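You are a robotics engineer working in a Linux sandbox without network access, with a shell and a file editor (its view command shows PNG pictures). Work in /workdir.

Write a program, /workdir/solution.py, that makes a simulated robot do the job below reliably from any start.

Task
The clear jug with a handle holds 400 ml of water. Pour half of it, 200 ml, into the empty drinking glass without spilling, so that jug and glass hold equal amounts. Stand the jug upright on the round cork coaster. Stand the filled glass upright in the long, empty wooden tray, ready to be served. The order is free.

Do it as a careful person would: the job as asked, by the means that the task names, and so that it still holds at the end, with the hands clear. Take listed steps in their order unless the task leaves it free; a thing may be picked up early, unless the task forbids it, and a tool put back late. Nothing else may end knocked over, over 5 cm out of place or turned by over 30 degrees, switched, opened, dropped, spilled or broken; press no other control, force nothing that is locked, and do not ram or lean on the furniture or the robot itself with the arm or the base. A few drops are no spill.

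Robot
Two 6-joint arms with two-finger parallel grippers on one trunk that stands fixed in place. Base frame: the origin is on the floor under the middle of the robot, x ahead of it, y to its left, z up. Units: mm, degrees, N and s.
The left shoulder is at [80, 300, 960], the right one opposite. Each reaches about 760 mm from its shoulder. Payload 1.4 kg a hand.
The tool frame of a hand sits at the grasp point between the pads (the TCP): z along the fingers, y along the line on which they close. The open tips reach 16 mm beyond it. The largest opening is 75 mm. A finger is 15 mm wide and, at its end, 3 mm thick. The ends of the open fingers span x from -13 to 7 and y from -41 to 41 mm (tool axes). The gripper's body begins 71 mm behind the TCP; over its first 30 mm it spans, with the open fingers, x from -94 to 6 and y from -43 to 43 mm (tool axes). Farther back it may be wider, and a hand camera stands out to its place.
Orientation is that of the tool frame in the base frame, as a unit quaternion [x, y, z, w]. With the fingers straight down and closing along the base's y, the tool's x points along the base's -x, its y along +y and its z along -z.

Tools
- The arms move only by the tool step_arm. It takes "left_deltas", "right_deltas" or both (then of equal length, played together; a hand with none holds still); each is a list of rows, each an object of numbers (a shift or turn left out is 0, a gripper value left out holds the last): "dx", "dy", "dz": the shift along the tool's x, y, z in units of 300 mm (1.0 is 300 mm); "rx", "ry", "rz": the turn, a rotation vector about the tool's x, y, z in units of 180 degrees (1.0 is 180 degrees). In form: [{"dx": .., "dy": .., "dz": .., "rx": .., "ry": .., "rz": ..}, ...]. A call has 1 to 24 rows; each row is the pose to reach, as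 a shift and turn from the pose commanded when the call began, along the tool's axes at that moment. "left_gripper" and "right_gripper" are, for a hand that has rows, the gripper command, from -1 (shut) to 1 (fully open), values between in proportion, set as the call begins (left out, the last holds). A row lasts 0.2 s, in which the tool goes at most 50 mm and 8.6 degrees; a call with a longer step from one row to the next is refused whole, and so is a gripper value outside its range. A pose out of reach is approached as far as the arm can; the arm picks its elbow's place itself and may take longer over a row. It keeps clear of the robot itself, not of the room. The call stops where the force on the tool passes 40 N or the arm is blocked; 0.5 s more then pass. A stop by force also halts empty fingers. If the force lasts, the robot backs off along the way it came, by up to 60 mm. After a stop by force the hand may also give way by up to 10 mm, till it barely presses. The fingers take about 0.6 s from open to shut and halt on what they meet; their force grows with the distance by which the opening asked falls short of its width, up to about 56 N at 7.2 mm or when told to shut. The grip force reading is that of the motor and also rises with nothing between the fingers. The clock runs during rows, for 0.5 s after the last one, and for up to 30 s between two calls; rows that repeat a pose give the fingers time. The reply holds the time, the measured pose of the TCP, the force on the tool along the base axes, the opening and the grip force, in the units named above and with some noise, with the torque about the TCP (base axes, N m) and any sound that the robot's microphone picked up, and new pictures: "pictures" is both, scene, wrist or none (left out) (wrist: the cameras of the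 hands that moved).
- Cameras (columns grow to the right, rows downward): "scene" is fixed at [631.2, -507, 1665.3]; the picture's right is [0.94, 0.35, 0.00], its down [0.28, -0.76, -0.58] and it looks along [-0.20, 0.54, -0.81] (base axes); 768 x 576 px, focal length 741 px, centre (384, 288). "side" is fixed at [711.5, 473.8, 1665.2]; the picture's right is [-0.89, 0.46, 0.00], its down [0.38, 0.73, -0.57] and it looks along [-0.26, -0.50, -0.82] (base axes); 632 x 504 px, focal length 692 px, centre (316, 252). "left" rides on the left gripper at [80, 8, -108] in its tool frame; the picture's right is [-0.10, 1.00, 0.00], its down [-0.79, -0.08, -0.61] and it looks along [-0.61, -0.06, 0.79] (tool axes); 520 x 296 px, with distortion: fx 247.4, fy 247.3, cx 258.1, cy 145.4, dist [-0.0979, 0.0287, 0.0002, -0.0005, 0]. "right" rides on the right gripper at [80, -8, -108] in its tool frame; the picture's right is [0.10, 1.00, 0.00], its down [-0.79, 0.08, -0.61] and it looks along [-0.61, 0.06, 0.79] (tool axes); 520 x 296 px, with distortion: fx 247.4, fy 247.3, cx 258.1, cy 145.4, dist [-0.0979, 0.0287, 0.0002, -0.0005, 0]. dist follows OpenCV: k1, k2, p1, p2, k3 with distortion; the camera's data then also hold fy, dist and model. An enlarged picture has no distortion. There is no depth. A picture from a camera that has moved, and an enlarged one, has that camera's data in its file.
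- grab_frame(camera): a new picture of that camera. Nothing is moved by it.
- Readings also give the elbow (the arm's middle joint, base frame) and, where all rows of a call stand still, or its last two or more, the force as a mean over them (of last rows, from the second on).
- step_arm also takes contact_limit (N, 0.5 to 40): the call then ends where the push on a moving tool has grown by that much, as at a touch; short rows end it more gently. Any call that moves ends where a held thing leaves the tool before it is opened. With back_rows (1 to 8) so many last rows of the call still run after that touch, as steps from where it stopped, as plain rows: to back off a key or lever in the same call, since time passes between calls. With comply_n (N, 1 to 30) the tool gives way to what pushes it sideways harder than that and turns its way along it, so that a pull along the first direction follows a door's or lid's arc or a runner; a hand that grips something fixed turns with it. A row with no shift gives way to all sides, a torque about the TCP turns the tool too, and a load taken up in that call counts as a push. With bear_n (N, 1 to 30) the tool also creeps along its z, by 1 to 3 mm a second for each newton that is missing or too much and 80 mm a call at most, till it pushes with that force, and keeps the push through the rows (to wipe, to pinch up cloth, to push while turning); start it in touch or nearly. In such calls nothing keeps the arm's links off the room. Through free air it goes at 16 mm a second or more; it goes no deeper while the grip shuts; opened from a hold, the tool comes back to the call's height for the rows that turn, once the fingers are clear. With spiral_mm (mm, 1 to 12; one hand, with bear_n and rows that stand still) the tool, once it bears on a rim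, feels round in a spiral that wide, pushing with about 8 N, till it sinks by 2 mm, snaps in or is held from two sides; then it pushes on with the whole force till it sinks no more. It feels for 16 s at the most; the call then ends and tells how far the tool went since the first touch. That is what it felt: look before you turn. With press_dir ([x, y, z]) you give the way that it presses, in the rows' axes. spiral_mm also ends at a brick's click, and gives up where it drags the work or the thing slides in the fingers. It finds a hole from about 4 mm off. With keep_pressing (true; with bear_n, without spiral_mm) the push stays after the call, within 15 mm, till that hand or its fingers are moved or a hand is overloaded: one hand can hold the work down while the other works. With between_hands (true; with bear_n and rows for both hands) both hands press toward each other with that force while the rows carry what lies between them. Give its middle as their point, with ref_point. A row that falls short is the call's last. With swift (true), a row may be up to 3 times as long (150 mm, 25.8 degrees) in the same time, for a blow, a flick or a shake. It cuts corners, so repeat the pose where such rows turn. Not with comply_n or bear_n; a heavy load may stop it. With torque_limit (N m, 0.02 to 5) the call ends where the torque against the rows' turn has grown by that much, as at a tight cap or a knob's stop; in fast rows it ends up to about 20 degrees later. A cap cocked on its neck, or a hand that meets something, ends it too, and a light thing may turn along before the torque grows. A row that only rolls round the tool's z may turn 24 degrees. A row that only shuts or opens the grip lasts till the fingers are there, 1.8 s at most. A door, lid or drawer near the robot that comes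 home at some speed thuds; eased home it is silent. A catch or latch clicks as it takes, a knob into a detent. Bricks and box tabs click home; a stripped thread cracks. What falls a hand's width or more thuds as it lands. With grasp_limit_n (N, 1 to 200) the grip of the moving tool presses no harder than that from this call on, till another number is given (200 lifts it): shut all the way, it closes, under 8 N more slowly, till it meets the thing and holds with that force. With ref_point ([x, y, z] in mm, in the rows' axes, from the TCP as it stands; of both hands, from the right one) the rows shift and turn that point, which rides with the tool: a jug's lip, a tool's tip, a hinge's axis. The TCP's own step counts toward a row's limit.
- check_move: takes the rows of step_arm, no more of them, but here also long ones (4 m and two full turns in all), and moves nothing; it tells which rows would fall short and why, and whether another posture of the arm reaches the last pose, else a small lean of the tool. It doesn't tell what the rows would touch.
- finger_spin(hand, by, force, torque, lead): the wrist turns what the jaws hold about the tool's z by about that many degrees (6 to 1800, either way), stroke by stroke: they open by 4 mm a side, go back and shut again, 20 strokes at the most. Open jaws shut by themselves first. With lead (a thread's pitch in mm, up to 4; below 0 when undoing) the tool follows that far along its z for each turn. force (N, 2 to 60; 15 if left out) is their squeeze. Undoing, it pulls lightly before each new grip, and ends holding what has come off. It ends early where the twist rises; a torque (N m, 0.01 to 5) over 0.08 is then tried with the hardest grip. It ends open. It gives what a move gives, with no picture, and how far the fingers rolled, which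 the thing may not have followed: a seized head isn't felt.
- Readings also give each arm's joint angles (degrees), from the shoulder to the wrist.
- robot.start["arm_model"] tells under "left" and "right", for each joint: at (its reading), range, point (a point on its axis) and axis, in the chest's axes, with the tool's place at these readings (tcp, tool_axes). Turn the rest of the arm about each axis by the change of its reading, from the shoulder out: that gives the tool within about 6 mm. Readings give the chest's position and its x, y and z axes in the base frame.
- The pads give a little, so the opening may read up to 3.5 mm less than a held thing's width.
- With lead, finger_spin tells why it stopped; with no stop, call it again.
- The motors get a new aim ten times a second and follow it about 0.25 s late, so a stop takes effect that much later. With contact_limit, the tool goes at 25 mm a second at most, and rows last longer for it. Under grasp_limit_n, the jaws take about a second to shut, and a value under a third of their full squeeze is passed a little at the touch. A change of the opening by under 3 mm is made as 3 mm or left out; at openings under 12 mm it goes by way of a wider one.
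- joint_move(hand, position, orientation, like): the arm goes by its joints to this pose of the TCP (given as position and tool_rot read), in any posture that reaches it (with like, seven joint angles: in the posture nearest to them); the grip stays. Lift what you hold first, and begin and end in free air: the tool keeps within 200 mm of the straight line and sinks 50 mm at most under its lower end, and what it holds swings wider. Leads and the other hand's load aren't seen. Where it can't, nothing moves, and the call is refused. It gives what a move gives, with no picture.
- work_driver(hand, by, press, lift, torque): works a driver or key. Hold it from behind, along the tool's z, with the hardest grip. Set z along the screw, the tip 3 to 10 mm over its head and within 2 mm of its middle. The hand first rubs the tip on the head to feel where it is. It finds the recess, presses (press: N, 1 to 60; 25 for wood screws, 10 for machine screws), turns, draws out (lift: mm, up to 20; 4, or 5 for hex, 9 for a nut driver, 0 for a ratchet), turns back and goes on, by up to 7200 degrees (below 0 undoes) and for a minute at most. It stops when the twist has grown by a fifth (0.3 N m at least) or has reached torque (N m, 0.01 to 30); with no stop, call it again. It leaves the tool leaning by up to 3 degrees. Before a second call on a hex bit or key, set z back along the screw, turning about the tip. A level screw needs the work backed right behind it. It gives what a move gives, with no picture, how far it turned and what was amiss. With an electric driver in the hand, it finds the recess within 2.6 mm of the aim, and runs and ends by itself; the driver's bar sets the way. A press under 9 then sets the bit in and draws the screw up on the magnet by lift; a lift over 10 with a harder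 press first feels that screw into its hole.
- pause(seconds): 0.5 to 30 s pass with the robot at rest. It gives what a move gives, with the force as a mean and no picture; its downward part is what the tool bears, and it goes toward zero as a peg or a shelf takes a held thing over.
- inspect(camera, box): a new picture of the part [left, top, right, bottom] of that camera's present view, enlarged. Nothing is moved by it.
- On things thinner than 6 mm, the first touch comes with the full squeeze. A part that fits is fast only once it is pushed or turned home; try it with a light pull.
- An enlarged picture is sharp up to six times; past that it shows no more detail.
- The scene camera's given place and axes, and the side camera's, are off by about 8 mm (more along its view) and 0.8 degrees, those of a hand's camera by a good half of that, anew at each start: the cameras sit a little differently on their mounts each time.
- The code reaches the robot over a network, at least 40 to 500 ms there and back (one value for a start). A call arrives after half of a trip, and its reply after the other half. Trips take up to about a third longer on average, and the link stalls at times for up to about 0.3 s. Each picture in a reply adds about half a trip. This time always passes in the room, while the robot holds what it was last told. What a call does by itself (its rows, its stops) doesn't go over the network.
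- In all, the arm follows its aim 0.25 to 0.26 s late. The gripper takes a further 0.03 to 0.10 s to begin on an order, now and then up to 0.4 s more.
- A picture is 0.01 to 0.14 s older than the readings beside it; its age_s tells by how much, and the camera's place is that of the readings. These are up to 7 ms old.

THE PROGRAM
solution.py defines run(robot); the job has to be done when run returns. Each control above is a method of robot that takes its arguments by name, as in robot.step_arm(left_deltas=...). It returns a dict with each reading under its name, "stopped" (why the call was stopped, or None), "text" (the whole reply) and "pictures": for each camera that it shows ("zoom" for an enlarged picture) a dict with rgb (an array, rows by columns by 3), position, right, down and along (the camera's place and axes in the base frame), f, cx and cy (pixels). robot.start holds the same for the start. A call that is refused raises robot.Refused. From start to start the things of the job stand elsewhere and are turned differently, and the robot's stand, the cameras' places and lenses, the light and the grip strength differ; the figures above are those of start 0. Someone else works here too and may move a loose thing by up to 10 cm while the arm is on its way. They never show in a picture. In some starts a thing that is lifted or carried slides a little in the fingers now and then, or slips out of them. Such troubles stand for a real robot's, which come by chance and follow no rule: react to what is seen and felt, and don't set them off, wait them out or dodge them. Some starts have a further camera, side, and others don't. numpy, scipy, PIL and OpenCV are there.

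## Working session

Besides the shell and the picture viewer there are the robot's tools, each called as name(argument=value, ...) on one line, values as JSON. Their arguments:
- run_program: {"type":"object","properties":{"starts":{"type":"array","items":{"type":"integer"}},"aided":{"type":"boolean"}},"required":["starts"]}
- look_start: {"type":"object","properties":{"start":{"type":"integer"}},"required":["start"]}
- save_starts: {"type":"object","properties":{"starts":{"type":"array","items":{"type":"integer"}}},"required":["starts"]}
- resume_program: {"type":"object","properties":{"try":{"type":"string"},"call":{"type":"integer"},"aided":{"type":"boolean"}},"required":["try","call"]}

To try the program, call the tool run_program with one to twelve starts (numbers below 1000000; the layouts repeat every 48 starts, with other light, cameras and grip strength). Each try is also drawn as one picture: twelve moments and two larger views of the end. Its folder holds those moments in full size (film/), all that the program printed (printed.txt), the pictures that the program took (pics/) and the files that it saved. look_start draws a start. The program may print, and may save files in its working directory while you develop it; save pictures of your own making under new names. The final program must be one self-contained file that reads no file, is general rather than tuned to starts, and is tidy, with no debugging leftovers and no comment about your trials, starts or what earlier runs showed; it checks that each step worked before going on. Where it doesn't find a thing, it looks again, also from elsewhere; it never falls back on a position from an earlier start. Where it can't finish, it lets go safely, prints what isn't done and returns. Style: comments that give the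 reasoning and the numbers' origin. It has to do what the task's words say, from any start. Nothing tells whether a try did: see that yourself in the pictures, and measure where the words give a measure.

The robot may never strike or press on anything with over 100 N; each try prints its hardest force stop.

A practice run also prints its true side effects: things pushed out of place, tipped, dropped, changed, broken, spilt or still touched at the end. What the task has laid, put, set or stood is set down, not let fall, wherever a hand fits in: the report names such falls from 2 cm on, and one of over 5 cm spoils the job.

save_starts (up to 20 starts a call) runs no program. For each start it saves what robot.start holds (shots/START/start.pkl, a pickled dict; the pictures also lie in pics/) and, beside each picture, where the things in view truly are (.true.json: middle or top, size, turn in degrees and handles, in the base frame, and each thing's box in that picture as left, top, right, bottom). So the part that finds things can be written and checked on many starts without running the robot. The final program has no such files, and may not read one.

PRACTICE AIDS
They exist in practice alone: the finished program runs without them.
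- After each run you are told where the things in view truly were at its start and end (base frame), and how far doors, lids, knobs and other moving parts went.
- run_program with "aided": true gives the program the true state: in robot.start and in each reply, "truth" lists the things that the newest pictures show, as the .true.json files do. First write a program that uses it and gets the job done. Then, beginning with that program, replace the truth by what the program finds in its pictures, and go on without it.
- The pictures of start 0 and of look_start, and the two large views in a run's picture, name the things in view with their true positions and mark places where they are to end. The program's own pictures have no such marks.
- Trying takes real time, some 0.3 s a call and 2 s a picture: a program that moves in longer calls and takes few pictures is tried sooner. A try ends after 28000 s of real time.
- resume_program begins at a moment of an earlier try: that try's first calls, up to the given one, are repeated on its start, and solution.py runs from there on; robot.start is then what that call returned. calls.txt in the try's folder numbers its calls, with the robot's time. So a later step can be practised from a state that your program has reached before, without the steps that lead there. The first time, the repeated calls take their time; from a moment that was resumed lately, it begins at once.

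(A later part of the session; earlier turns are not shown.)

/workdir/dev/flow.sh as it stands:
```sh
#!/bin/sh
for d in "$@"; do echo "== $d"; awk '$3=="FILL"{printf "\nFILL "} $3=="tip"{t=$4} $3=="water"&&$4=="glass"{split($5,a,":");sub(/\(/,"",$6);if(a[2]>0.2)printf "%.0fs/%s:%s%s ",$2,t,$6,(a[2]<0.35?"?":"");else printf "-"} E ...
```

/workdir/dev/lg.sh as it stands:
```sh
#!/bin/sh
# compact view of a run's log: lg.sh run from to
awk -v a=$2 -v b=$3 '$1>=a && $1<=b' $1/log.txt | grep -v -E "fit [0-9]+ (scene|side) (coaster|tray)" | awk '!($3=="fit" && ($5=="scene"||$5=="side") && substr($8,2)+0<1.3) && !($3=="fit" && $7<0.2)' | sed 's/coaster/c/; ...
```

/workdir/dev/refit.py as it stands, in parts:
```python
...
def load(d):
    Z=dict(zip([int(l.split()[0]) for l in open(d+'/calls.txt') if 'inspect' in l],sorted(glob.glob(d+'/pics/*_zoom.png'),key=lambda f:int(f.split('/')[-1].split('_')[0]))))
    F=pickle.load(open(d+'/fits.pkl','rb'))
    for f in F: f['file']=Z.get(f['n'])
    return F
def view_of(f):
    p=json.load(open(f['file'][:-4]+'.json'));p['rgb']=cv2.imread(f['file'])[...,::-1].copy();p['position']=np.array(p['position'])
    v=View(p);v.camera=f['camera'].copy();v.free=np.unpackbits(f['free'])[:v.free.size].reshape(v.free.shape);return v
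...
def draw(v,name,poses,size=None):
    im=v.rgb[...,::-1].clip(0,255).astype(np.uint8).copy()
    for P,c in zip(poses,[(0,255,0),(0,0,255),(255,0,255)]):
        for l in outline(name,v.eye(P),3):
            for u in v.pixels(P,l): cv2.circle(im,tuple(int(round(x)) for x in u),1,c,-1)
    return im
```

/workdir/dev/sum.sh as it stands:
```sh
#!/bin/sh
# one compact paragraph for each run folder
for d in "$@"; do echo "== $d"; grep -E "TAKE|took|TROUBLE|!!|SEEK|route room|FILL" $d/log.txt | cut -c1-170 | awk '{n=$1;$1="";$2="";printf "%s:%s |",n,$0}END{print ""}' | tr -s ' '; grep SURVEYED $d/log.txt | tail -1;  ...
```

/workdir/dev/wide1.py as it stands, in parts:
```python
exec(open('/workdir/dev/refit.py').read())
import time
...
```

```bash
cd /workdir; dev/sum.sh runs/041_start{10,3,11,25,28,16} | cut -c1-1500; dev/flow.sh runs/041_start{10,3,11,25,28,16}
```

```text
== runs/041_start10
24: TAKE jug right pitch 45 |38: took 6.5 |86: TAKE jug right handle |101: took 15.0 |118: FILL |230: TAKE glass left pitch 20 |243: took 6.2 |259: !! STOP row 3 (left hand): the arm was blocked |261: TROUBLE the left arm stopped: stopped in row 3 (left hand): the arm |271: !! STOP row 4 (left hand): the arm was blocked |273: TROUBLE the left arm stopped: stopped in row 4 (left hand): the arm |280: !! STOP row 3 (left hand): the arm was blocked |282: TROUBLE the left arm stopped: stopped in row 3 (left hand): the arm |294: !! STOP row 6 (left hand): the arm was blocked |296: TROUBLE the left arm stopped: stopped in row 6 (left hand): the arm |308: !! STOP row 12 (left hand): the arm was blocked |310: TROUBLE the left arm stopped: stopped in row 12 (left hand): the arm |317: !! STOP row 3 (left hand): the arm was blocked |319: TROUBLE the left arm stopped: stopped in row 3 (left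 hand): the arm |331: !! STOP row 12 (left hand): the arm was blocked |333: TROUBLE the left arm stopped: stopped in row 12 (left hand): the arm |340: !! STOP row 3 (left hand): the arm was blocked |342: TROUBLE the left arm stopped: stopped in row 3 (left hand): the arm |344: !! STOP row 4 (left hand): the arm was blocked |346: TROUBLE the left arm stopped: stopped in row 4 (left hand): the arm |347: !! STOP row 7 (left hand): the arm was blocked |349: TROUBLE the left arm stopped: stopped in row 7 (left hand): the arm |351: !! STOP row 4 (left hand): the arm was blocked |353: TROUBLE the left arm stop
222 292.4 SURVEYED off goal 9 349 fills [391. 408.] poured 200
== runs/041_start3
24: TAKE jug right pitch 45 |37: took 6.1 |90: TAKE jug right handle |103: took 15.5 |130: FILL |131: TROUBLE the jug has turned in the fingers |179: TAKE jug right pitch 45 |195: took 6.1 |232: TAKE jug right handle |245: took 15.1 |271: FILL |443: TAKE glass right pitch 26 |459: took 7.2 |
494 666.6 SURVEYED off goal 8 0 fills [402. 430. 421. 410.] poured 206
== runs/041_start11
16: TAKE jug right pitch 60 |32: took 5.2 |73: TAKE jug right handle |90: took 15.2 |115: FILL |292: TAKE glass right pitch 26 |311: took 7.8 |
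357 380.2 SURVEYED off goal 7 0 fills [394. 410.] poured 195
== runs/041_start25
20: TAKE jug right pitch 52 |33: took 6.4 |73: TAKE jug right handle |89: took 15.0 |107: FILL |229: TAKE glass right pitch 23 |241: took 6.7 |256: TROUBLE the right arm can't follow with its load |266: TROUBLE the right arm can't follow with its load |
311 408.3 SURVEYED off goal 9 0 fills [392. 398.] poured 199
== runs/041_start28
19: TAKE jug right pitch 60 |31: took 5.0 |89: TAKE jug right handle |103: took 15.5 |120: FILL |248: TAKE glass left pitch 26 |263: took 8.8 |274: TROUBLE the left arm can't follow with its load |
327 558.5 SURVEYED off goal 8 1 fills [411. 408.] poured 204
== runs/041_start16
21: TAKE jug right pitch 52 |32: took 6.2 |72: TAKE jug right handle |86: took 15.2 |110: FILL |238: TAKE glass left pitch 35 |252: took 6.6 |
284 344.6 SURVEYED off goal 5 0 fills [394. 395.] poured 200
== runs/041_start10

FILL --------212s/65.5:18 215s/66.6:31 217s/67.7:50 220s/68.8:65 222s/69.9:84 224s/71.0:103 227s/72.1:123 229s/73.2:137 232s/74.3:160 234s/74.8:173 237s/75.3:177 239s/75.9:188 242s/76.1:199 247s/68.1:200 
== runs/041_start3

FILL 
FILL --------442s/65.5:16 444s/66.6:32 447s/67.7:55 449s/68.8:70 452s/69.9:92 454s/71.0:112 456s/72.1:129 459s/73.2:146 461s/74.1:163 464s/74.7:175 466s/75.1:185 468s/75.5:193 471s/75.7:196 473s/75.9:204 478s/67.9:194 478s/67.9:194 482s/69.9:194 484s/71.9:194 486s/72.4:194 489s/72.8:194 491s/73.1:194 494s/73.5:194 496s/73.9:194 498s/74.3:194 501s/74.7:194 503s/75.1:194 506s/75.4:193 508s/75.8:196 510s/76.1:199 513s/76.3:203 518s/68.3:206 
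== runs/041_start11

FILL --------173s/65.5:21 175s/66.6:37 177s/67.7:57 178s/68.8:77 180s/69.9:94 182s/71.0:109 184s/72.1:129 186s/73.1:150 187s/73.6:165 189s/74.0:176 190s/74.4:185 192s/74.6:197 197s/66.6:191 197s/66.6:191 199s/68.6:191 201s/70.6:192 203s/72.3:192 204s/72.7:192 206s/73.1:192 208s/73.5:192 210s/73.9:192 211s/74.4:199 216s/66.4:193 216s/66.4:193 218s/68.4:193 220s/70.4:193 222s/72.3:194 224s/72.7:193 225s/73.1:193 227s/73.5:193 229s/73.9:193 230s/74.3:193 232s/74.7:200 237s/66.7:195 
== runs/041_start25

FILL --------195s/65.5:19 198s/66.6:32 200s/67.7:53 202s/68.8:69 204s/69.9:92 207s/71.0:106 209s/72.1:121 211s/73.2:144 213s/73.9:158 215s/74.6:171 217s/75.1:184 219s/75.3:187? 222s/75.7:195? 224s/75.9:198? 226s/76.1:203? 231s/68.1:199 
== runs/041_start28

FILL --------279s/65.5:14 282s/66.6:34 286s/67.7:56 289s/68.8:77 293s/69.9:95 296s/71.0:111 300s/72.1:134 304s/73.2:151 307s/74.1:166 311s/74.8:177 314s/75.3:181 318s/75.9:193 321s/76.1:199 325s/76.3:206 331s/68.3:204 
== runs/041_start16

FILL --------178s/65.5:17? 180s/66.6:28 182s/67.7:47 184s/68.8:63 186s/69.9:80 188s/71.0:102 190s/72.1:118 193s/73.2:135 195s/74.2:155 197s/74.8:169 199s/75.3:176 201s/75.8:185? 203s/76.1:190 205s/76.4:205 210s/68.4:200 
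```

```bash
cd /workdir; n=$(grep -n "TAKE glass" runs/041_start10/log.txt | head -1 | awk '{print $1}' | cut -d: -f2); grep "TAKE glass" runs/041_start10/log.txt; dev/lg.sh runs/041_start10 225 300
```

```text
230 309.7 TAKE glass left pitch 20
228 309.7 fit 228 scene glass 0.37 s3.4 d [-1 0 1] err [3 5 -1] tilt 1/0
228 309.7 track c s [437 -110] 2 t s [776 127] 2 jug s [446 -112] 2 glass s [401 133] 2 off [4 -3 -5] [-4 -2 -8]
230 309.7 fit 230 scene glass 0.35 s3.3 d [-8 8 -8] err [-5 -16 -5] tilt 1/0
230 309.7 track c s [433 -132] 2 t s [768 103] 2 jug s [441 -134] 2 glass s [397 109] 2 off [-7 -21 -12] [-5 -21 -2]
230 309.7 TAKE glass left pitch 20
234 322.2 fit 234 left glass 0.29 s2.8 d [12 3 19] err [4 -14 23] tilt 8/0
234 322.2 locate glass 0.29 [-1 11 19] err [-4 -9 24] tilt 0/0
237 326.1 fit 237 left glass 0.31 s2.8 d [12 -3 -1] err [5 -10 22] tilt 6/0
237 326.1 locate glass 0.31 [0 2 -1] err [-4 -7 23] tilt 0/0
238 326.1 track c s [433 -132] 2 t s [768 102] 2 jug s [441 -134] 2 glass s [397 108] 2 off [-7 -22 -12] [-7 -23 -4]
240 331.9 closing at [-1. 0. -2.]
242 335.0 relaxed [-0. -0. -0.]
243 339.0 took 6.2
243 339.0 DELIVER
246 340.4 fit 245 scene glass 0.38 s2.9 d [7 -2 -12] err [-7 -10 -5] tilt 5/6
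246 340.4 fit 246 side glass 0.47 s2.4 d [11 -9 -7] err [-4 -16 0] tilt 5/6
247 340.4 track c s [432 -127] 2 t s [768 108] 2 jug s [441 -129] 2 off [-5 -18 -10] [-9 -20 -7]
247 340.4 review True foot [406. 108. 808.] tilt 5 slid [3. 5. -0.]
247 340.4 landing room 11 [768. 108. 756.] lift 64 lean 3
251 347.1 fit 250 scene glass 0.43 s2.9 d [-6 7 -9] err [-6 -11 -5] tilt 4/5
251 347.1 fit 251 side glass 0.31 s2.3 d [-5 0 -4] err [-5 -17 -1] tilt 4/5
252 347.1 track c s [432 -127] 2 t s [768 108] 2 jug s [441 -129] 2 off [-5 -18 -10] [-10 -21 -8]
252 347.1 review True foot [497. 110. 807.] tilt 4 slid [0. 5. 0.]
256 353.4 fit 255 scene glass 0.43 s2.8 d [-4 6 -8] err [-5 -12 -5] tilt 5/6
256 353.4 fit 256 side glass 0.39 s2.3 d [2 5 3] err [0 -12 6] tilt 5/6
257 353.4 track c s [432 -127] 2 t s [768 108] 2 jug s [441 -129] 2 off [-5 -18 -10] [-10 -22 -9]
257 353.4 review True foot [590. 109. 808.] tilt 5 slid [-1. 7. 0.]
259 360.7 !! STOP row 3 (left hand): the arm was blocked
261 363.0 TROUBLE the left arm stopped: stopped in row 3 (left hand): the arm 
261 363.0 CLEAR
261 363.0 DELIVER
264 364.4 fit 263 scene glass 0.43 s2.6 d [-3 4 -3] err [-5 -13 -6] tilt 7/5
264 364.4 fit 264 side glass 0.43 s2.2 d [-1 0 2] err [-4 -16 -1] tilt 6/5
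265 364.4 track c s [432 -127] 2 t s [768 108] 2 jug s [441 -129] 2 off [-5 -18 -10] [-11 -23 -11]
265 364.4 review True foot [656. 119. 775.] tilt 6 slid [-2. 9. -0.]
265 364.4 landing room 11 [768. 108. 756.] lift 64 lean 3
269 371.8 fit 268 scene glass 0.47 s2.5 d [-7 9 -10] err [-6 -13 -9] tilt 4/5
269 371.8 fit 269 side glass 0.54 s2.1 d [-8 0 -11] err [-8 -22 -9] tilt 5/5
270 371.8 track c s [432 -127] 2 t s [768 108] 2 jug s [441 -129] 2 off [-5 -18 -10] [-11 -23 -12]
270 371.8 review True foot [766. 111. 815.] tilt 5 slid [-2. 11. 0.]
270 371.8 landing room 11 [769. 120. 756.] lift 64 lean 4
271 377.2 !! STOP row 4 (left hand): the arm was blocked
273 379.4 TROUBLE the left arm stopped: stopped in row 4 (left hand): the arm 
273 379.4 CLEAR
273 379.4 DELIVER
276 380.8 fit 275 scene glass 0.48 s2.5 d [-1 3 -3] err [-6 -13 -9] tilt 6/5
276 380.8 fit 276 side glass 0.45 s2.1 d [-3 -4 -3] err [-8 -20 -8] tilt 6/5
278 380.8 track c s [432 -127] 2 t moved [768 112] 1 jug s [441 -129] 2 off [-5 -18 -10] [-9 -25 -12]
278 380.8 review False foot [740. 124. 780.] tilt 6 slid [-2. 11. 0.]
278 380.8 landing room 10 [756. 112. 754.] lift 62 lean 0
280 389.7 !! STOP row 3 (left hand): the arm was blocked
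282 391.9 TROUBLE the left arm stopped: stopped in row 3 (left hand): the arm 
282 391.9 CLEAR
282 391.9 DELIVER
285 393.3 fit 284 scene glass 0.47 s2.5 d [0 5 -2] err [-5 -14 -6] tilt 6/6
285 393.3 fit 285 side glass 0.40 s2.2 d [1 -3 0] err [-4 -21 -4] tilt 6/6
287 393.3 track c s [432 -127] 2 t s [768 112] 1 jug s [441 -129] 2 off [-5 -18 -10] [-9 -25 -12]
287 393.3 review True foot [732. 117. 772.] tilt 6 slid [-2. 11. 0.]
287 393.3 landing room 11 [755. 88. 755.] lift 63 lean 2
288 399.8 off aim left [-3. 1. -14.] aim [-22. 26. 30. 20. 40. -24.] order [-21. 27. 27. 16. 40. -25.]
291 401.3 fit 290 scene glass 0.47 s2.5 d [-8 6 -16] err [-6 -12 -9] tilt 2/3
291 401.3 fit 291 side glass 0.43 s2.2 d [-6 -2 1] err [-3 -17 9] tilt 5/3
293 401.3 track c s [432 -127] 2 t moved [758 113] 1 jug s [441 -129] 2 off [-5 -18 -10] [-9 -25 -12]
293 401.3 review False foot [759. 83. 820.] tilt 2 slid [-3. 11. 0.]
293 401.3 landing room 11 [758. 113. 754.] lift 62 lean 0
294 408.0 !! STOP row 6 (left hand): the arm was blocked
296 410.3 TROUBLE the left arm stopped: stopped in row 6 (left hand): the arm 
296 410.3 CLEAR
296 410.3 DELIVER
299 411.7 fit 298 scene glass 0.47 s2.5 d [5 6 2] err [-4 -15 -6] tilt 7/6
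299 411.7 fit 299 side glass 0.39 s2.2 d [3 -5 -6] err [-6 -25 -13] tilt 6/6
```

```bash
cd /workdir; ls runs/041_start10; sed -n '255,275p' runs/041_start10/calls.txt | cut -c1-600
```

```text
calls.txt
film
film.png
fits.pkl
log.txt
pics
printed.txt
solution.py
255 353.7 s inspect
256 354.3 s inspect
257 355.1 s inspect
258 358.8 s step_arm
259 360.7 s step_arm
260 361.9 s pause
261 363.0 s joint_move
262 364.4 s step_arm
263 364.6 s inspect
264 365.0 s inspect
265 365.9 s inspect
266 370.4 s step_arm
267 371.8 s step_arm
268 372.1 s inspect
269 372.5 s inspect
270 373.2 s inspect
271 377.2 s step_arm
272 378.4 s pause
273 379.4 s joint_move
274 380.8 s step_arm
275 381.1 s inspect
```

View /workdir/runs/041_start10/film.png

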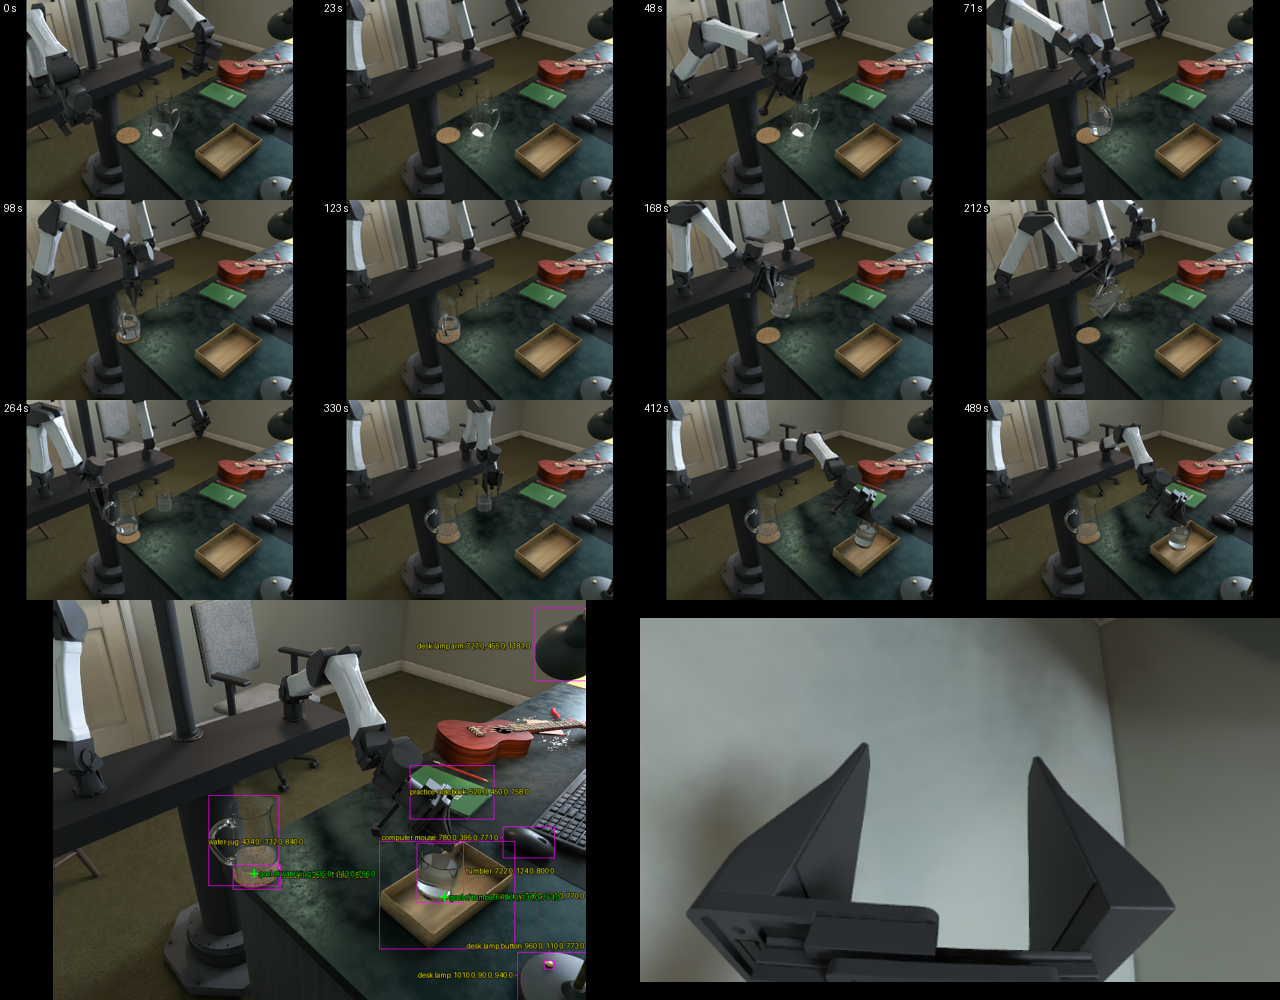

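```bash
cd /workdir; dev/lg.sh runs/041_start25 241 311 | grep -v " fit "; echo; dev/lg.sh runs/041_start28 263 327 | grep -v " fit "
```

```text
241 316.8 took 6.7
241 316.8 DELIVER
246 318.1 track c s [409 -203] 2 t s [759 -88] 2 jug s [416 -208] 2 off [4 -5 -5] [-4 -14 -23]
246 318.1 review False foot [550. 26. 806.] tilt 12 slid [-3. 13. 0.]
246 318.1 landing room 9 [762. -100. 762.] lift 70 lean 12
251 324.9 track c s [409 -203] 2 t s [759 -88] 2 jug s [416 -208] 2 off [4 -5 -5] [-4 -14 -24]
251 324.9 review True foot [636. -25. 822.] tilt 16 slid [-1. 16. -0.]
256 330.9 track c s [409 -203] 2 t s [759 -88] 2 jug s [416 -208] 2 off [4 -5 -5] [-4 -14 -26]
256 330.9 review True foot [718. -74. 823.] tilt 20 slid [4. 23. -0.]
256 330.9 TROUBLE the right arm can't follow with its load
256 330.9 CLEAR
256 330.9 DELIVER
260 335.4 track c s [409 -203] 2 t s [759 -88] 2 jug s [416 -208] 2 off [4 -5 -5] [-4 -14 -27]
260 335.4 review True foot [730. -75. 827.] tilt 28 slid [6. 31. -0.]
260 335.4 landing room 21 [537. 28. 750.] lift 62 lean 0
266 342.2 track c None [409 -203] 2 t s [759 -88] 2 jug s [416 -208] 2 off [4 -5 -5] [-3 -15 -28]
266 342.2 review True foot [658. -28. 828.] tilt 24 slid [8. 38. -0.]
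266 342.2 TROUBLE the right arm can't follow with its load
266 342.2 CLEAR
266 342.2 DELIVER
270 346.3 track c s [409 -203] 2 t s [759 -88] 2 jug s [416 -208] 2 off [4 -5 -5] [-3 -15 -28]
270 346.3 review True foot [656. -29. 827.] tilt 24 slid [7. 38. -0.]
270 346.3 landing room 33 [537. 28. 756.] lift 68 lean 10
275 352.1 WIDE scene
275 352.1 WIDE side
275 352.1 WIDE right
277 352.1 track c None [409 -203] 2 t s [759 -88] 2 jug s [416 -208] 2 off [4 -5 -5] [-3 -15 -29]
277 352.1 review False foot [538. 7. 826.] tilt 19 slid [3. 6. -14.]
277 352.1 landing room 11 [747. -91. 758.] lift 66 lean 6
282 361.7 WIDE scene
282 361.7 WIDE side
282 361.7 WIDE right
283 361.7 track c s [409 -203] 2 t s [759 -88] 2 jug s [416 -208] 2 off [4 -5 -5] [-3 -15 -30]
283 361.7 review True foot [622. -32. 817.] tilt 10 slid [3. 4. -14.]
288 370.5 WIDE scene
288 370.5 WIDE side
288 370.5 WIDE right
290 370.5 track c None [409 -203] 2 t s [759 -88] 2 jug s [416 -208] 2 off [4 -5 -5] [-3 -15 -31]
290 370.5 review False foot [730. -77. 814.] tilt 21 slid [9. 22. -15.]
290 370.5 landing room 11 [759. -88. 769.] lift 77 lean 24
295 380.9 track c s [409 -203] 2 t s [759 -88] 2 jug s [416 -208] 2 off [4 -5 -5] [-3 -15 -32]
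295 380.9 review True foot [757. -87. 827.] tilt 23 slid [8. 21. -15.]
295 380.9 LOWER
296 386.3 lag [-0.8 -0.8 -1.1]
297 387.8 lag [-1.3 -0.4 -2.2]
298 389.4 lag [-0.4 -1.3 -0.4]
299 390.9 lag [0.3 -1.1 -0.1]
300 392.4 lag [0.8 1.5 3.1]
301 395.6 WITHDRAW above aim -7 [756. -90. 753.]
302 396.9 relaxed [-0. 0. -0.]
311 408.3 track c s [409 -203] 2 t s [759 -88] 2 jug s [416 -208] 2 glass s [742 -82] 1 off [4 -5 -5] [-2 -16 -32]
311 408.3 SURVEYED off goal 9 0 fills [392. 398.] poured 199
311 408.3 CLEAR

263 460.5 took 8.8
263 460.5 DELIVER
268 462.2 track c None [371 -176] 2 t s [756 -28] 2 jug s [379 -179] 2 off [2 -8 -6] [0 1 0]
268 462.2 review True foot [558. -29. 805.] tilt 6 slid [7. 1. 0.]
268 462.2 landing room 10 [727. 38. 755.] lift 63 lean 1
274 472.2 track c s [371 -176] 2 t s [756 -28] 2 jug s [379 -179] 2 off [2 -8 -6] [0 1 -1]
274 472.2 review True foot [650. 0. 818.] tilt 6 slid [7. 6. 0.]
274 472.2 TROUBLE the left arm can't follow with its load
274 472.2 CLEAR
274 472.2 DELIVER
279 478.3 track c s [371 -176] 2 t s [756 -28] 2 jug s [379 -179] 2 off [2 -8 -6] [0 1 -1]
279 478.3 review True foot [652. 0. 820.] tilt 7 slid [7. 5. 0.]
279 478.3 landing room 10 [727. 38. 757.] lift 65 lean 5
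285 487.6 track c s [371 -176] 2 t s [756 -28] 2 jug s [379 -179] 2 off [2 -8 -6] [0 1 -1]
285 487.6 review True foot [728. 39. 816.] tilt 2 slid [5. 2. 0.]
291 495.8 track c s [371 -176] 2 t s [756 -28] 2 jug s [379 -179] 2 off [2 -8 -6] [0 1 -1]
291 495.8 review True foot [734. 39. 814.] tilt 13 slid [-1. 9. 1.]
291 495.8 landing room 10 [727. 38. 759.] lift 67 lean 9
297 505.4 track c s [371 -176] 2 t s [756 -28] 2 jug s [379 -179] 2 off [2 -8 -6] [0 0 -2]
297 505.4 review True foot [737. 41. 822.] tilt 16 slid [-7. 16. 1.]
297 505.4 landing room 12 [716. 33. 761.] lift 69 lean 11
303 514.1 track c s [371 -176] 2 t s [756 -28] 2 jug s [379 -179] 2 off [2 -8 -6] [0 0 -2]
303 514.1 review True foot [720. 39. 819.] tilt 14 slid [-9. 19. 2.]
303 514.1 landing room 12 [716. 33. 763.] lift 71 lean 14
309 522.8 track c s [371 -176] 2 t s [756 -28] 2 jug s [379 -179] 2 off [2 -8 -6] [0 0 -2]
309 522.8 review True foot [718. 32. 828.] tilt 15 slid [-11. 20. 2.]
309 522.8 LOWER
310 531.3 off aim left [4. 0. 16.] aim [-20. 23. 33. 21. -15. -8.] order [-20. 25. 31. 15. -16. -8.]
310 531.3 lag [4.2 0.2 15.6]
311 533.2 off aim left [5. 0. 19.] aim [-20. 23. 33. 20. -15. -8.] order [-20. 25. 32. 15. -16. -8.]
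311 533.2 lag [5.1 0.3 19.2]
312 535.1 lag [3.6 -0.2 11.2]
313 537.0 lag [1.6 -1.4 10.2]
314 539.0 off aim left [2. -0. 15.] aim [-20. 22. 34. 17. -15. -8.] order [-20. 24. 33. 12. -16. -8.]
314 539.0 lag [2.2 -0.4 14.5]
315 542.8 WITHDRAW above aim 2 [717. 32. 768.]
316 544.5 relaxed [-0. -0. -0.]
327 558.5 track c s [371 -176] 2 t s [756 -28] 2 jug s [379 -179] 2 glass s [702 29] 1 off [2 -8 -6] [0 0 -2]
327 558.5 SURVEYED off goal 8 1 fills [411. 408.] poured 204
327 558.5 CLEAR
```

```bash
cd /workdir; dev/lg.sh runs/041_start25 229 311 | grep -E " fit .* glass|review|closing|locate" | awk '!($3=="fit" && $7<0.28)' | cut -c1-110; echo; dev/lg.sh runs/041_start28 248 327 |  grep -E " fit .* glass|review|closing|locate" | cut -c1-110
```

```text
229 293.8 fit 229 scene glass 0.45 s3.2 d [-1 6 -6] err [3 6 -3] tilt 0/0
233 302.7 fit 233 right glass 0.34 s2.4 d [1 2 -4] err [5 -1 -3] tilt 1/0
233 302.7 locate glass 0.34 [3 1 -4] err [7 -2 -3] tilt 0/0
236 302.7 fit 236 scene glass 0.39 s3.2 d [-1 5 -4] err [2 4 -5] tilt 0/0
238 310.0 closing at [1. 2. 1.]
244 318.1 fit 243 scene glass 0.41 s2.8 d [6 0 -7] err [4 3 -3] tilt 4/4
244 318.1 fit 244 side glass 0.53 s2.6 d [19 0 -9] err [10 -2 -7] tilt 12/4
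246 318.1 review False foot [550. 26. 806.] tilt 12 slid [-3. 13. 0.]
250 324.9 fit 249 scene glass 0.37 s2.7 d [-9 -2 -5] err [3 2 -4] tilt 6/6
250 324.9 fit 250 side glass 0.52 s2.6 d [3 -5 -2] err [7 -4 -3] tilt 16/6
251 324.9 review True foot [636. -25. 822.] tilt 16 slid [-1. 16. -0.]
255 330.9 fit 254 scene glass 0.30 s2.6 d [-11 3 -5] err [2 1 -2] tilt 4/5
255 330.9 fit 255 side glass 0.47 s2.5 d [7 -3 -2] err [7 -5 -2] tilt 20/5
256 330.9 review True foot [718. -74. 823.] tilt 20 slid [4. 23. -0.]
259 335.4 fit 259 side glass 0.50 s2.7 d [11 -1 6] err [10 -4 7] tilt 28/5
260 335.4 review True foot [730. -75. 827.] tilt 28 slid [6. 31. -0.]
264 342.2 fit 264 side glass 0.48 s2.8 d [6 0 14] err [11 -3 16] tilt 24/11
266 342.2 review True foot [658. -28. 828.] tilt 24 slid [8. 38. -0.]
269 346.3 fit 269 side glass 0.49 s2.8 d [-5 2 12] err [10 -3 17] tilt 24/11
270 346.3 review True foot [656. -29. 827.] tilt 24 slid [7. 38. -0.]
274 352.1 fit 274 side glass 0.38 s2.8 d [10 1 1] err [21 -5 5] tilt 18/20
275 352.1 fit 273 scene glass 0.34 s2.7 d [-1 5 -2] err [4 0 -2] tilt 18/20
275 352.1 fit 273 scene glass 0.33 s2.7 d [-1 -1 3] err [3 3 -5] tilt 19/20
275 352.1 fit 273 scene glass 0.33 s2.7 d [-4 7 0] err [4 -1 -1] tilt 19/20
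275 352.1 fit 273 scene glass 0.29 s2.8 d [-5 -2 0] err [5 -8 5] tilt 18/20
275 352.1 fit 274 side glass 0.38 s2.8 d [1 -1 -1] err [22 -5 2] tilt 18/20
275 352.1 fit 274 side glass 0.38 s2.8 d [-1 -3 -2] err [-12 -10 -10] tilt 9/20
275 352.1 fit 274 side glass 0.38 s2.8 d [0 1 0] err [20 -5 5] tilt 19/20
275 352.1 fit 274 side glass 0.29 s2.8 d [-3 -2 4] err [1 -9 -1] tilt 17/20
275 352.1 fit 275 right glass 0.34 s1.4 d [-2 2 -3] err [7 3 -2] tilt 27/20
275 352.1 fit 275 right glass 0.35 s1.3 d [0 -1 -3] err [3 2 -13] tilt 14/20
275 352.1 fit 275 right glass 0.35 s1.4 d [3 -3 -1] err [5 2 -2] tilt 25/20
275 352.1 fit 275 right glass 0.35 s1.5 d [10 5 -3] err [4 2 -1] tilt 26/20
275 352.1 fit 274 side glass 0.38 s2.8 d [10 1 1] err [21 -5 5] tilt 18/20
275 352.1 fit 273 scene glass 0.35 s2.7 d [0 2 -1] err [4 2 -4] tilt 19/20
275 352.1 fit 274 side glass 0.29 s2.8 d [-3 -10 6] err [-1 -9 4] tilt 17/20
275 352.1 fit 275 right glass 0.36 s1.4 d [-5 0 3] err [4 2 -2] tilt 25/20
275 352.1 fit 274 side glass 0.38 s2.8 d [0 0 -1] err [22 -5 0] tilt 18/20
275 352.1 fit 273 scene glass 0.34 s2.7 d [2 5 -7] err [3 6 -7] tilt 20/20
275 352.1 fit 274 side glass 0.28 s2.8 d [2 -10 -3] err [1 -8 -2] tilt 17/20
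275 352.1 fit 275 right glass 0.37 s1.4 d [0 0 0] err [5 2 -1] tilt 25/20
277 352.1 review False foot [538. 7. 826.] tilt 19 slid [3. 6. -14.]
281 361.7 fit 280 scene glass 0.36 s2.7 d [-2 9 -7] err [3 2 -2] tilt 10/10
281 361.7 fit 281 side glass 0.31 s2.4 d [0 -1 -12] err [2 -8 -8] tilt 6/10
282 361.7 fit 280 scene glass 0.35 s2.7 d [-1 8 -4] err [3 1 -1] tilt 10/10
282 361.7 fit 280 scene glass 0.35 s2.7 d [0 -2 -1] err [3 2 -3] tilt 9/10
282 361.7 fit 280 scene glass 0.37 s2.6 d [5 1 -3] err [3 7 -6] tilt 10/10
282 361.7 fit 280 scene glass 0.35 s2.7 d [0 7 -1] err [3 4 -4] tilt 10/10
282 361.7 fit 281 side glass 0.44 s2.4 d [-2 -2 0] err [18 -7 -8] tilt 24/10
282 361.7 fit 281 side glass 0.44 s2.4 d [4 -3 2] err [17 -7 -7] tilt 23/10
282 361.7 fit 281 side glass 0.31 s2.5 d [0 0 -3] err [-1 -7 1] tilt 6/10
282 361.7 fit 281 side glass 0.32 s2.5 d [0 0 -3] err [0 -8 -4] tilt 6/10
282 361.7 fit 282 right glass 0.34 s1.5 d [-1 0 -2] err [17 10 -5] tilt 34/10
282 361.7 fit 282 right glass 0.29 s1.3 d [0 -1 -1] err [19 4 0] tilt 11/10
282 361.7 fit 282 right glass 0.30 s1.5 d [-8 -3 0] err [12 4 -7] tilt 31/10
282 361.7 fit 282 right glass 0.34 s1.4 d [-10 13 5] err [23 13 -5] tilt 34/10
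282 361.7 fit 280 scene glass 0.36 s2.7 d [-2 9 -7] err [3 2 -2] tilt 10/10
282 361.7 fit 281 side glass 0.31 s2.4 d [0 -1 -12] err [2 -8 -8] tilt 6/10
282 361.7 fit 282 right glass 0.31 s1.4 d [0 10 -5] err [4 2 -1] tilt 10/10
282 361.7 fit 280 scene glass 0.37 s2.6 d [0 2 -1] err [2 9 -8] tilt 10/10
282 361.7 fit 281 side glass 0.32 s2.4 d [4 -15 -6] err [3 -8 -12] tilt 6/10
282 361.7 fit 282 right glass 0.32 s1.4 d [3 -4 5] err [4 3 -1] tilt 9/10
282 361.7 fit 281 side glass 0.46 s2.5 d [-2 0 14] err [14 -6 6] tilt 24/10
282 361.7 fit 282 right glass 0.38 s1.4 d [1 -4 2] err [23 13 -3] tilt 35/10
283 361.7 review True foot [622. -32. 817.] tilt 10 slid [3. 4. -14.]
287 370.5 fit 286 scene glass 0.33 s2.6 d [1 10 -5] err [3 3 -3] tilt 2/2
287 370.5 fit 287 side glass 0.29 s2.4 d [-7 0 -11] err [-4 -7 -9] tilt 1/2
288 370.5 fit 286 scene glass 0.35 s2.6 d [2 7 -1] err [3 5 -5] tilt 2/2
288 370.5 fit 286 scene glass 0.33 s2.6 d [-2 8 -6] err [3 1 -1] tilt 3/2
288 370.5 fit 286 scene glass 0.34 s2.6 d [-1 10 -4] err [3 2 -2] tilt 2/2
288 370.5 fit 287 side glass 0.57 s2.4 d [0 -1 -5] err [10 -8 -10] tilt 21/2
288 370.5 fit 287 side glass 0.48 s2.4 d [2 -5 -2] err [10 -8 4] tilt 29/2
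288 370.5 fit 287 side glass 0.48 s2.4 d [-7 -2 -5] err [4 -7 4] tilt 21/2
288 370.5 fit 287 side glass 0.56 s2.4 d [1 -2 -1] err [8 -8 -5] tilt 21/2
288 370.5 fit 288 right glass 0.40 s1.5 d [-4 -3 4] err [10 2 10] tilt 13/2
288 370.5 fit 288 right glass 0.36 s1.4 d [-5 4 -2] err [17 6 1] tilt 1/2
288 370.5 fit 288 right glass 0.37 s1.5 d [-4 0 9] err [10 2 10] tilt 13/2
288 370.5 fit 288 right glass 0.40 s1.5 d [1 -4 2] err [10 2 10] tilt 13/2
288 370.5 fit 286 scene glass 0.33 s2.6 d [1 10 -5] err [3 3 -3] tilt 2/2
288 370.5 fit 287 side glass 0.29 s2.4 d [-7 0 -11] err [-4 -7 -9] tilt 1/2
288 370.5 fit 288 right glass 0.33 s1.4 d [13 12 0] err [16 5 1] tilt 1/2
288 370.5 fit 286 scene glass 0.35 s2.6 d [0 1 -1] err [3 6 -6] tilt 2/2
288 370.5 fit 287 side glass 0.29 s2.4 d [-6 -11 -6] err [-3 -7 -11] tilt 2/2
288 370.5 fit 288 right glass 0.34 s1.4 d [11 1 6] err [16 5 1] tilt 1/2
288 370.5 fit 286 scene glass 0.28 s2.6 d [-21 14 4] err [3 4 -4] tilt 3/2
288 370.5 fit 287 side glass 0.58 s2.4 d [1 0 -2] err [11 -8 -13] tilt 21/2
288 370.5 fit 288 right glass 0.41 s1.5 d [0 0 0] err [10 2 10] tilt 13/2
290 370.5 review False foot [730. -77. 814.] tilt 21 slid [9. 22. -15.]
294 380.9 fit 294 side glass 0.50 s2.7 d [0 -1 -7] err [9 -8 -11] tilt 23/5
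295 380.9 review True foot [757. -87. 827.] tilt 23 slid [8. 21. -15.]
310 408.3 fit 310 scene glass 0.49 s3.1 d [0 3 -3] err [3 2 -3] tilt 1/0
311 408.3 fit 311 side glass 0.45 s2.8 d [7 -2 -17] err [5 -8 -23] tilt 1/0

252 437.2 fit 252 left glass 0.32 s2.5 d [2 -6 6] err [-2 -6 8] tilt 2/0
252 437.2 locate glass 0.32 [0 -3 6] err [-4 -4 9] tilt 0/0
255 441.8 fit 255 left glass 0.29 s2.1 d [4 -4 0] err [0 -7 8] tilt 2/0
255 441.8 locate glass 0.29 [3 -1 1] err [-1 -5 9] tilt 0/0
258 441.8 fit 258 scene glass 0.46 s3.2 d [2 -1 2] err [2 -6 7] tilt 0/0
260 452.7 closing at [-1. 1. -1.]
266 462.2 fit 265 scene glass 0.41 s2.8 d [3 -11 3] err [2 -8 6] tilt 1/2
266 462.2 fit 266 side glass 0.62 s2.6 d [1 -14 -5] err [-1 -6 -2] tilt 6/2
268 462.2 review True foot [558. -29. 805.] tilt 6 slid [7. 1. 0.]
272 472.2 fit 271 scene glass 0.47 s2.7 d [0 -1 4] err [0 -7 7] tilt 0/1
272 472.2 fit 272 side glass 0.52 s2.7 d [5 -6 -3] err [2 -8 0] tilt 6/1
274 472.2 review True foot [650. 0. 818.] tilt 6 slid [7. 6. 0.]
277 478.3 fit 276 scene glass 0.45 s2.7 d [-6 10 -4] err [-2 -2 3] tilt 1/2
277 478.3 fit 277 side glass 0.54 s2.7 d [0 1 -4] err [1 -6 3] tilt 7/2
279 478.3 review True foot [652. 0. 820.] tilt 7 slid [7. 5. 0.]
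283 487.6 fit 282 scene glass 0.47 s2.6 d [-2 2 0] err [1 -6 6] tilt 2/2
283 487.6 fit 283 side glass 0.45 s2.7 d [10 -2 7] err [3 -6 13] tilt 14/2
285 487.6 review True foot [728. 39. 816.] tilt 2 slid [5. 2. 0.]
289 495.8 fit 288 scene glass 0.47 s2.6 d [-3 1 -5] err [1 -6 7] tilt 4/5
289 495.8 fit 289 side glass 0.52 s2.6 d [9 2 -5] err [5 -5 6] tilt 13/5
291 495.8 review True foot [734. 39. 814.] tilt 13 slid [-1. 9. 1.]
295 505.4 fit 294 scene glass 0.44 s2.7 d [-10 0 0] err [0 -6 6] tilt 6/7
295 505.4 fit 295 side glass 0.50 s2.7 d [14 4 4] err [10 -3 9] tilt 16/7
297 505.4 review True foot [737. 41. 822.] tilt 16 slid [-7. 16. 1.]
301 514.1 fit 300 scene glass 0.39 s2.7 d [-17 -3 -1] err [1 -9 9] tilt 12/13
301 514.1 fit 301 side glass 0.49 s2.7 d [10 9 -1] err [12 0 8] tilt 14/13
303 514.1 review True foot [720. 39. 819.] tilt 14 slid [-9. 19. 2.]
307 522.8 fit 306 scene glass 0.39 s2.8 d [-23 -10 0] err [0 -7 7] tilt 14/15
307 522.8 fit 307 side glass 0.46 s2.7 d [5 4 6] err [11 1 12] tilt 15/15
309 522.8 review True foot [718. 32. 828.] tilt 15 slid [-11. 20. 2.]
324 558.5 fit 324 scene glass 0.33 s3.1 d [-6 18 13] err [1 -8 8] tilt 0/0
327 558.5 fit 327 side glass 0.56 s3.3 d [-1 1 6] err [-2 -4 13] tilt 2/0
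```

```bash
cd /workdir; cat dev/refit.py dev/pics.py
```

```text
"""helpers: load logged fits of a run with their pictures"""
import sys,pickle,glob,json
for f in('a_head','b_arm','c_plan','d_sight'): exec(open(f'/workdir/src/{f}.py').read())
np.set_printoptions(precision=1,suppress=True,linewidth=200,legacy='1.25')
_N={'jug':'water jug','glass':'tumbler','coaster':'coaster','tray':'string tray'}
def load(d):
    Z=dict(zip([int(l.split()[0]) for l in open(d+'/calls.txt') if 'inspect' in l],sorted(glob.glob(d+'/pics/*_zoom.png'),key=lambda f:int(f.split('/')[-1].split('_')[0]))))
    F=pickle.load(open(d+'/fits.pkl','rb'))
    for f in F: f['file']=Z.get(f['n'])
    return F
def view_of(f):
    p=json.load(open(f['file'][:-4]+'.json'));p['rgb']=cv2.imread(f['file'])[...,::-1].copy();p['position']=np.array(p['position'])
    v=View(p);v.camera=f['camera'].copy();v.free=np.unpackbits(f['free'])[:v.free.size].reshape(v.free.shape);return v
def err(name,pose,truth):
    for t in truth:
        if t['name']==_N[name] and 'centre' in t:
            c=moved(pose,[{'jug':[18,0,84],'glass':[0,0,46],'coaster':[0,0,3],'tray':[0,0,20]}[name]])[0]
            return 'err %s tilt %.0f/%s'%((c-t['centre']).round().astype(int),np.degrees(np.arccos(min(1,pose[2,2]))),t['tilt'])+(' yaw %.0f'%wrapped(heading_of(pose)-t['yaw']) if name=='jug' else '')
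    return ''
def draw(v,name,poses,size=None):
    im=v.rgb[...,::-1].clip(0,255).astype(np.uint8).copy()
    for P,c in zip(poses,[(0,255,0),(0,0,255),(255,0,255)]):
        for l in outline(name,v.eye(P),3):
            for u in v.pixels(P,l): cv2.circle(im,tuple(int(round(x)) for x in u),1,c,-1)
    return im
import sys,glob,cv2,numpy as np
d=sys.argv[1];ims=[];Z=dict(zip([l.split()[0] for l in open(d+'/calls.txt') if 'inspect' in l],sorted(glob.glob(d+'/pics/*_zoom.png'),key=lambda f:int(f.split('/')[-1].split('_')[0]))))
for n in sys.argv[2:]:
    f=Z[n] if n.isdigit() else glob.glob(f'{d}/film/{n[1:]}_*')[0]
    im=cv2.imread(f);s=min(480/im.shape[1],380/im.shape[0]);im=cv2.resize(im,None,fx=s,fy=s,interpolation=cv2.INTER_AREA);o=np.zeros((380,480,3),np.uint8);o[:im.shape[0],:im.shape[1]]=im;cv2.putText(o,n,(5,20),0,.6,(0,255,255),2);ims.append(o)
while len(ims)%3 and len(ims)>3: ims.append(ims[0]*0)
cv2.imwrite('/workdir/view/p.png',np.vstack([np.hstack(ims[i:i+3]) for i in range(0,len(ims),3)]))
```

```bash
cd /workdir; cat > dev/t_show.py <<'EOF'
import sys
exec(open('/workdir/dev/refit.py').read())
ims=[]
for spec in sys.argv[1:]:
    run,n=spec.split(':');F=[f for f in load('/workdir/runs/'+run) if f['n']==int(n) and f['name']=='glass']
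    f=F[0];v=view_of(f)
    for im in (v.rgb[...,::-1].clip(0,255).astype(np.uint8),draw(v,'glass',[f['pose']])):
        s=min(420/im.shape[1],420/im.shape[0]);im=cv2.resize(im,None,fx=s,fy=s,interpolation=cv2.INTER_AREA);o=np.zeros((420,420,3),np.uint8);o[:im.shape[0],:im.shape[1]]=im;cv2.putText(o,spec,(5,20),0,.5,(0,255,255),1);ims.append(o)
while len(ims)%4: ims.append(ims[0]*0)
cv2.imwrite('/workdir/view/p.png',np.vstack([np.hstack(ims[i:i+4]) for i in range(0,len(ims),4)]))
EOF
python dev/t_show.py 041_start25:244 041_start25:243 041_start25:255 041_start25:287 041_start28:283 041_start28:282; cat runs/041_start25/pics/$(ls runs/041_start25/pics | grep json | tail -1) | head -c 600; python - <<'EOF'
import pickle
F=pickle.load(open('/workdir/runs/041_start25/fits.pkl','rb'))
print([t for t in [f for f in F if f['n']==244][0]['truth'] if t['name']=='tumbler'])
EOF
```

```text
{"position": [306.6, 71.7, 1853.3], "right": [-0.8011, -0.5985, 0.0], "down": [-0.5827, 0.7799, -0.2285], "along": [0.1368, -0.1831, -0.9735], "f": 3355.3, "cx": 1137.4, "cy": 663.9, "age_s": 0.025}[{'name': 'tumbler', 'centre': [534.0, 25.0, 850.0], 'size': [80.0, 78.0, 92.0], 'yaw': 48.0, 'tilt': 4, 'foot_top_z': [800.0, 899.0]}]
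```

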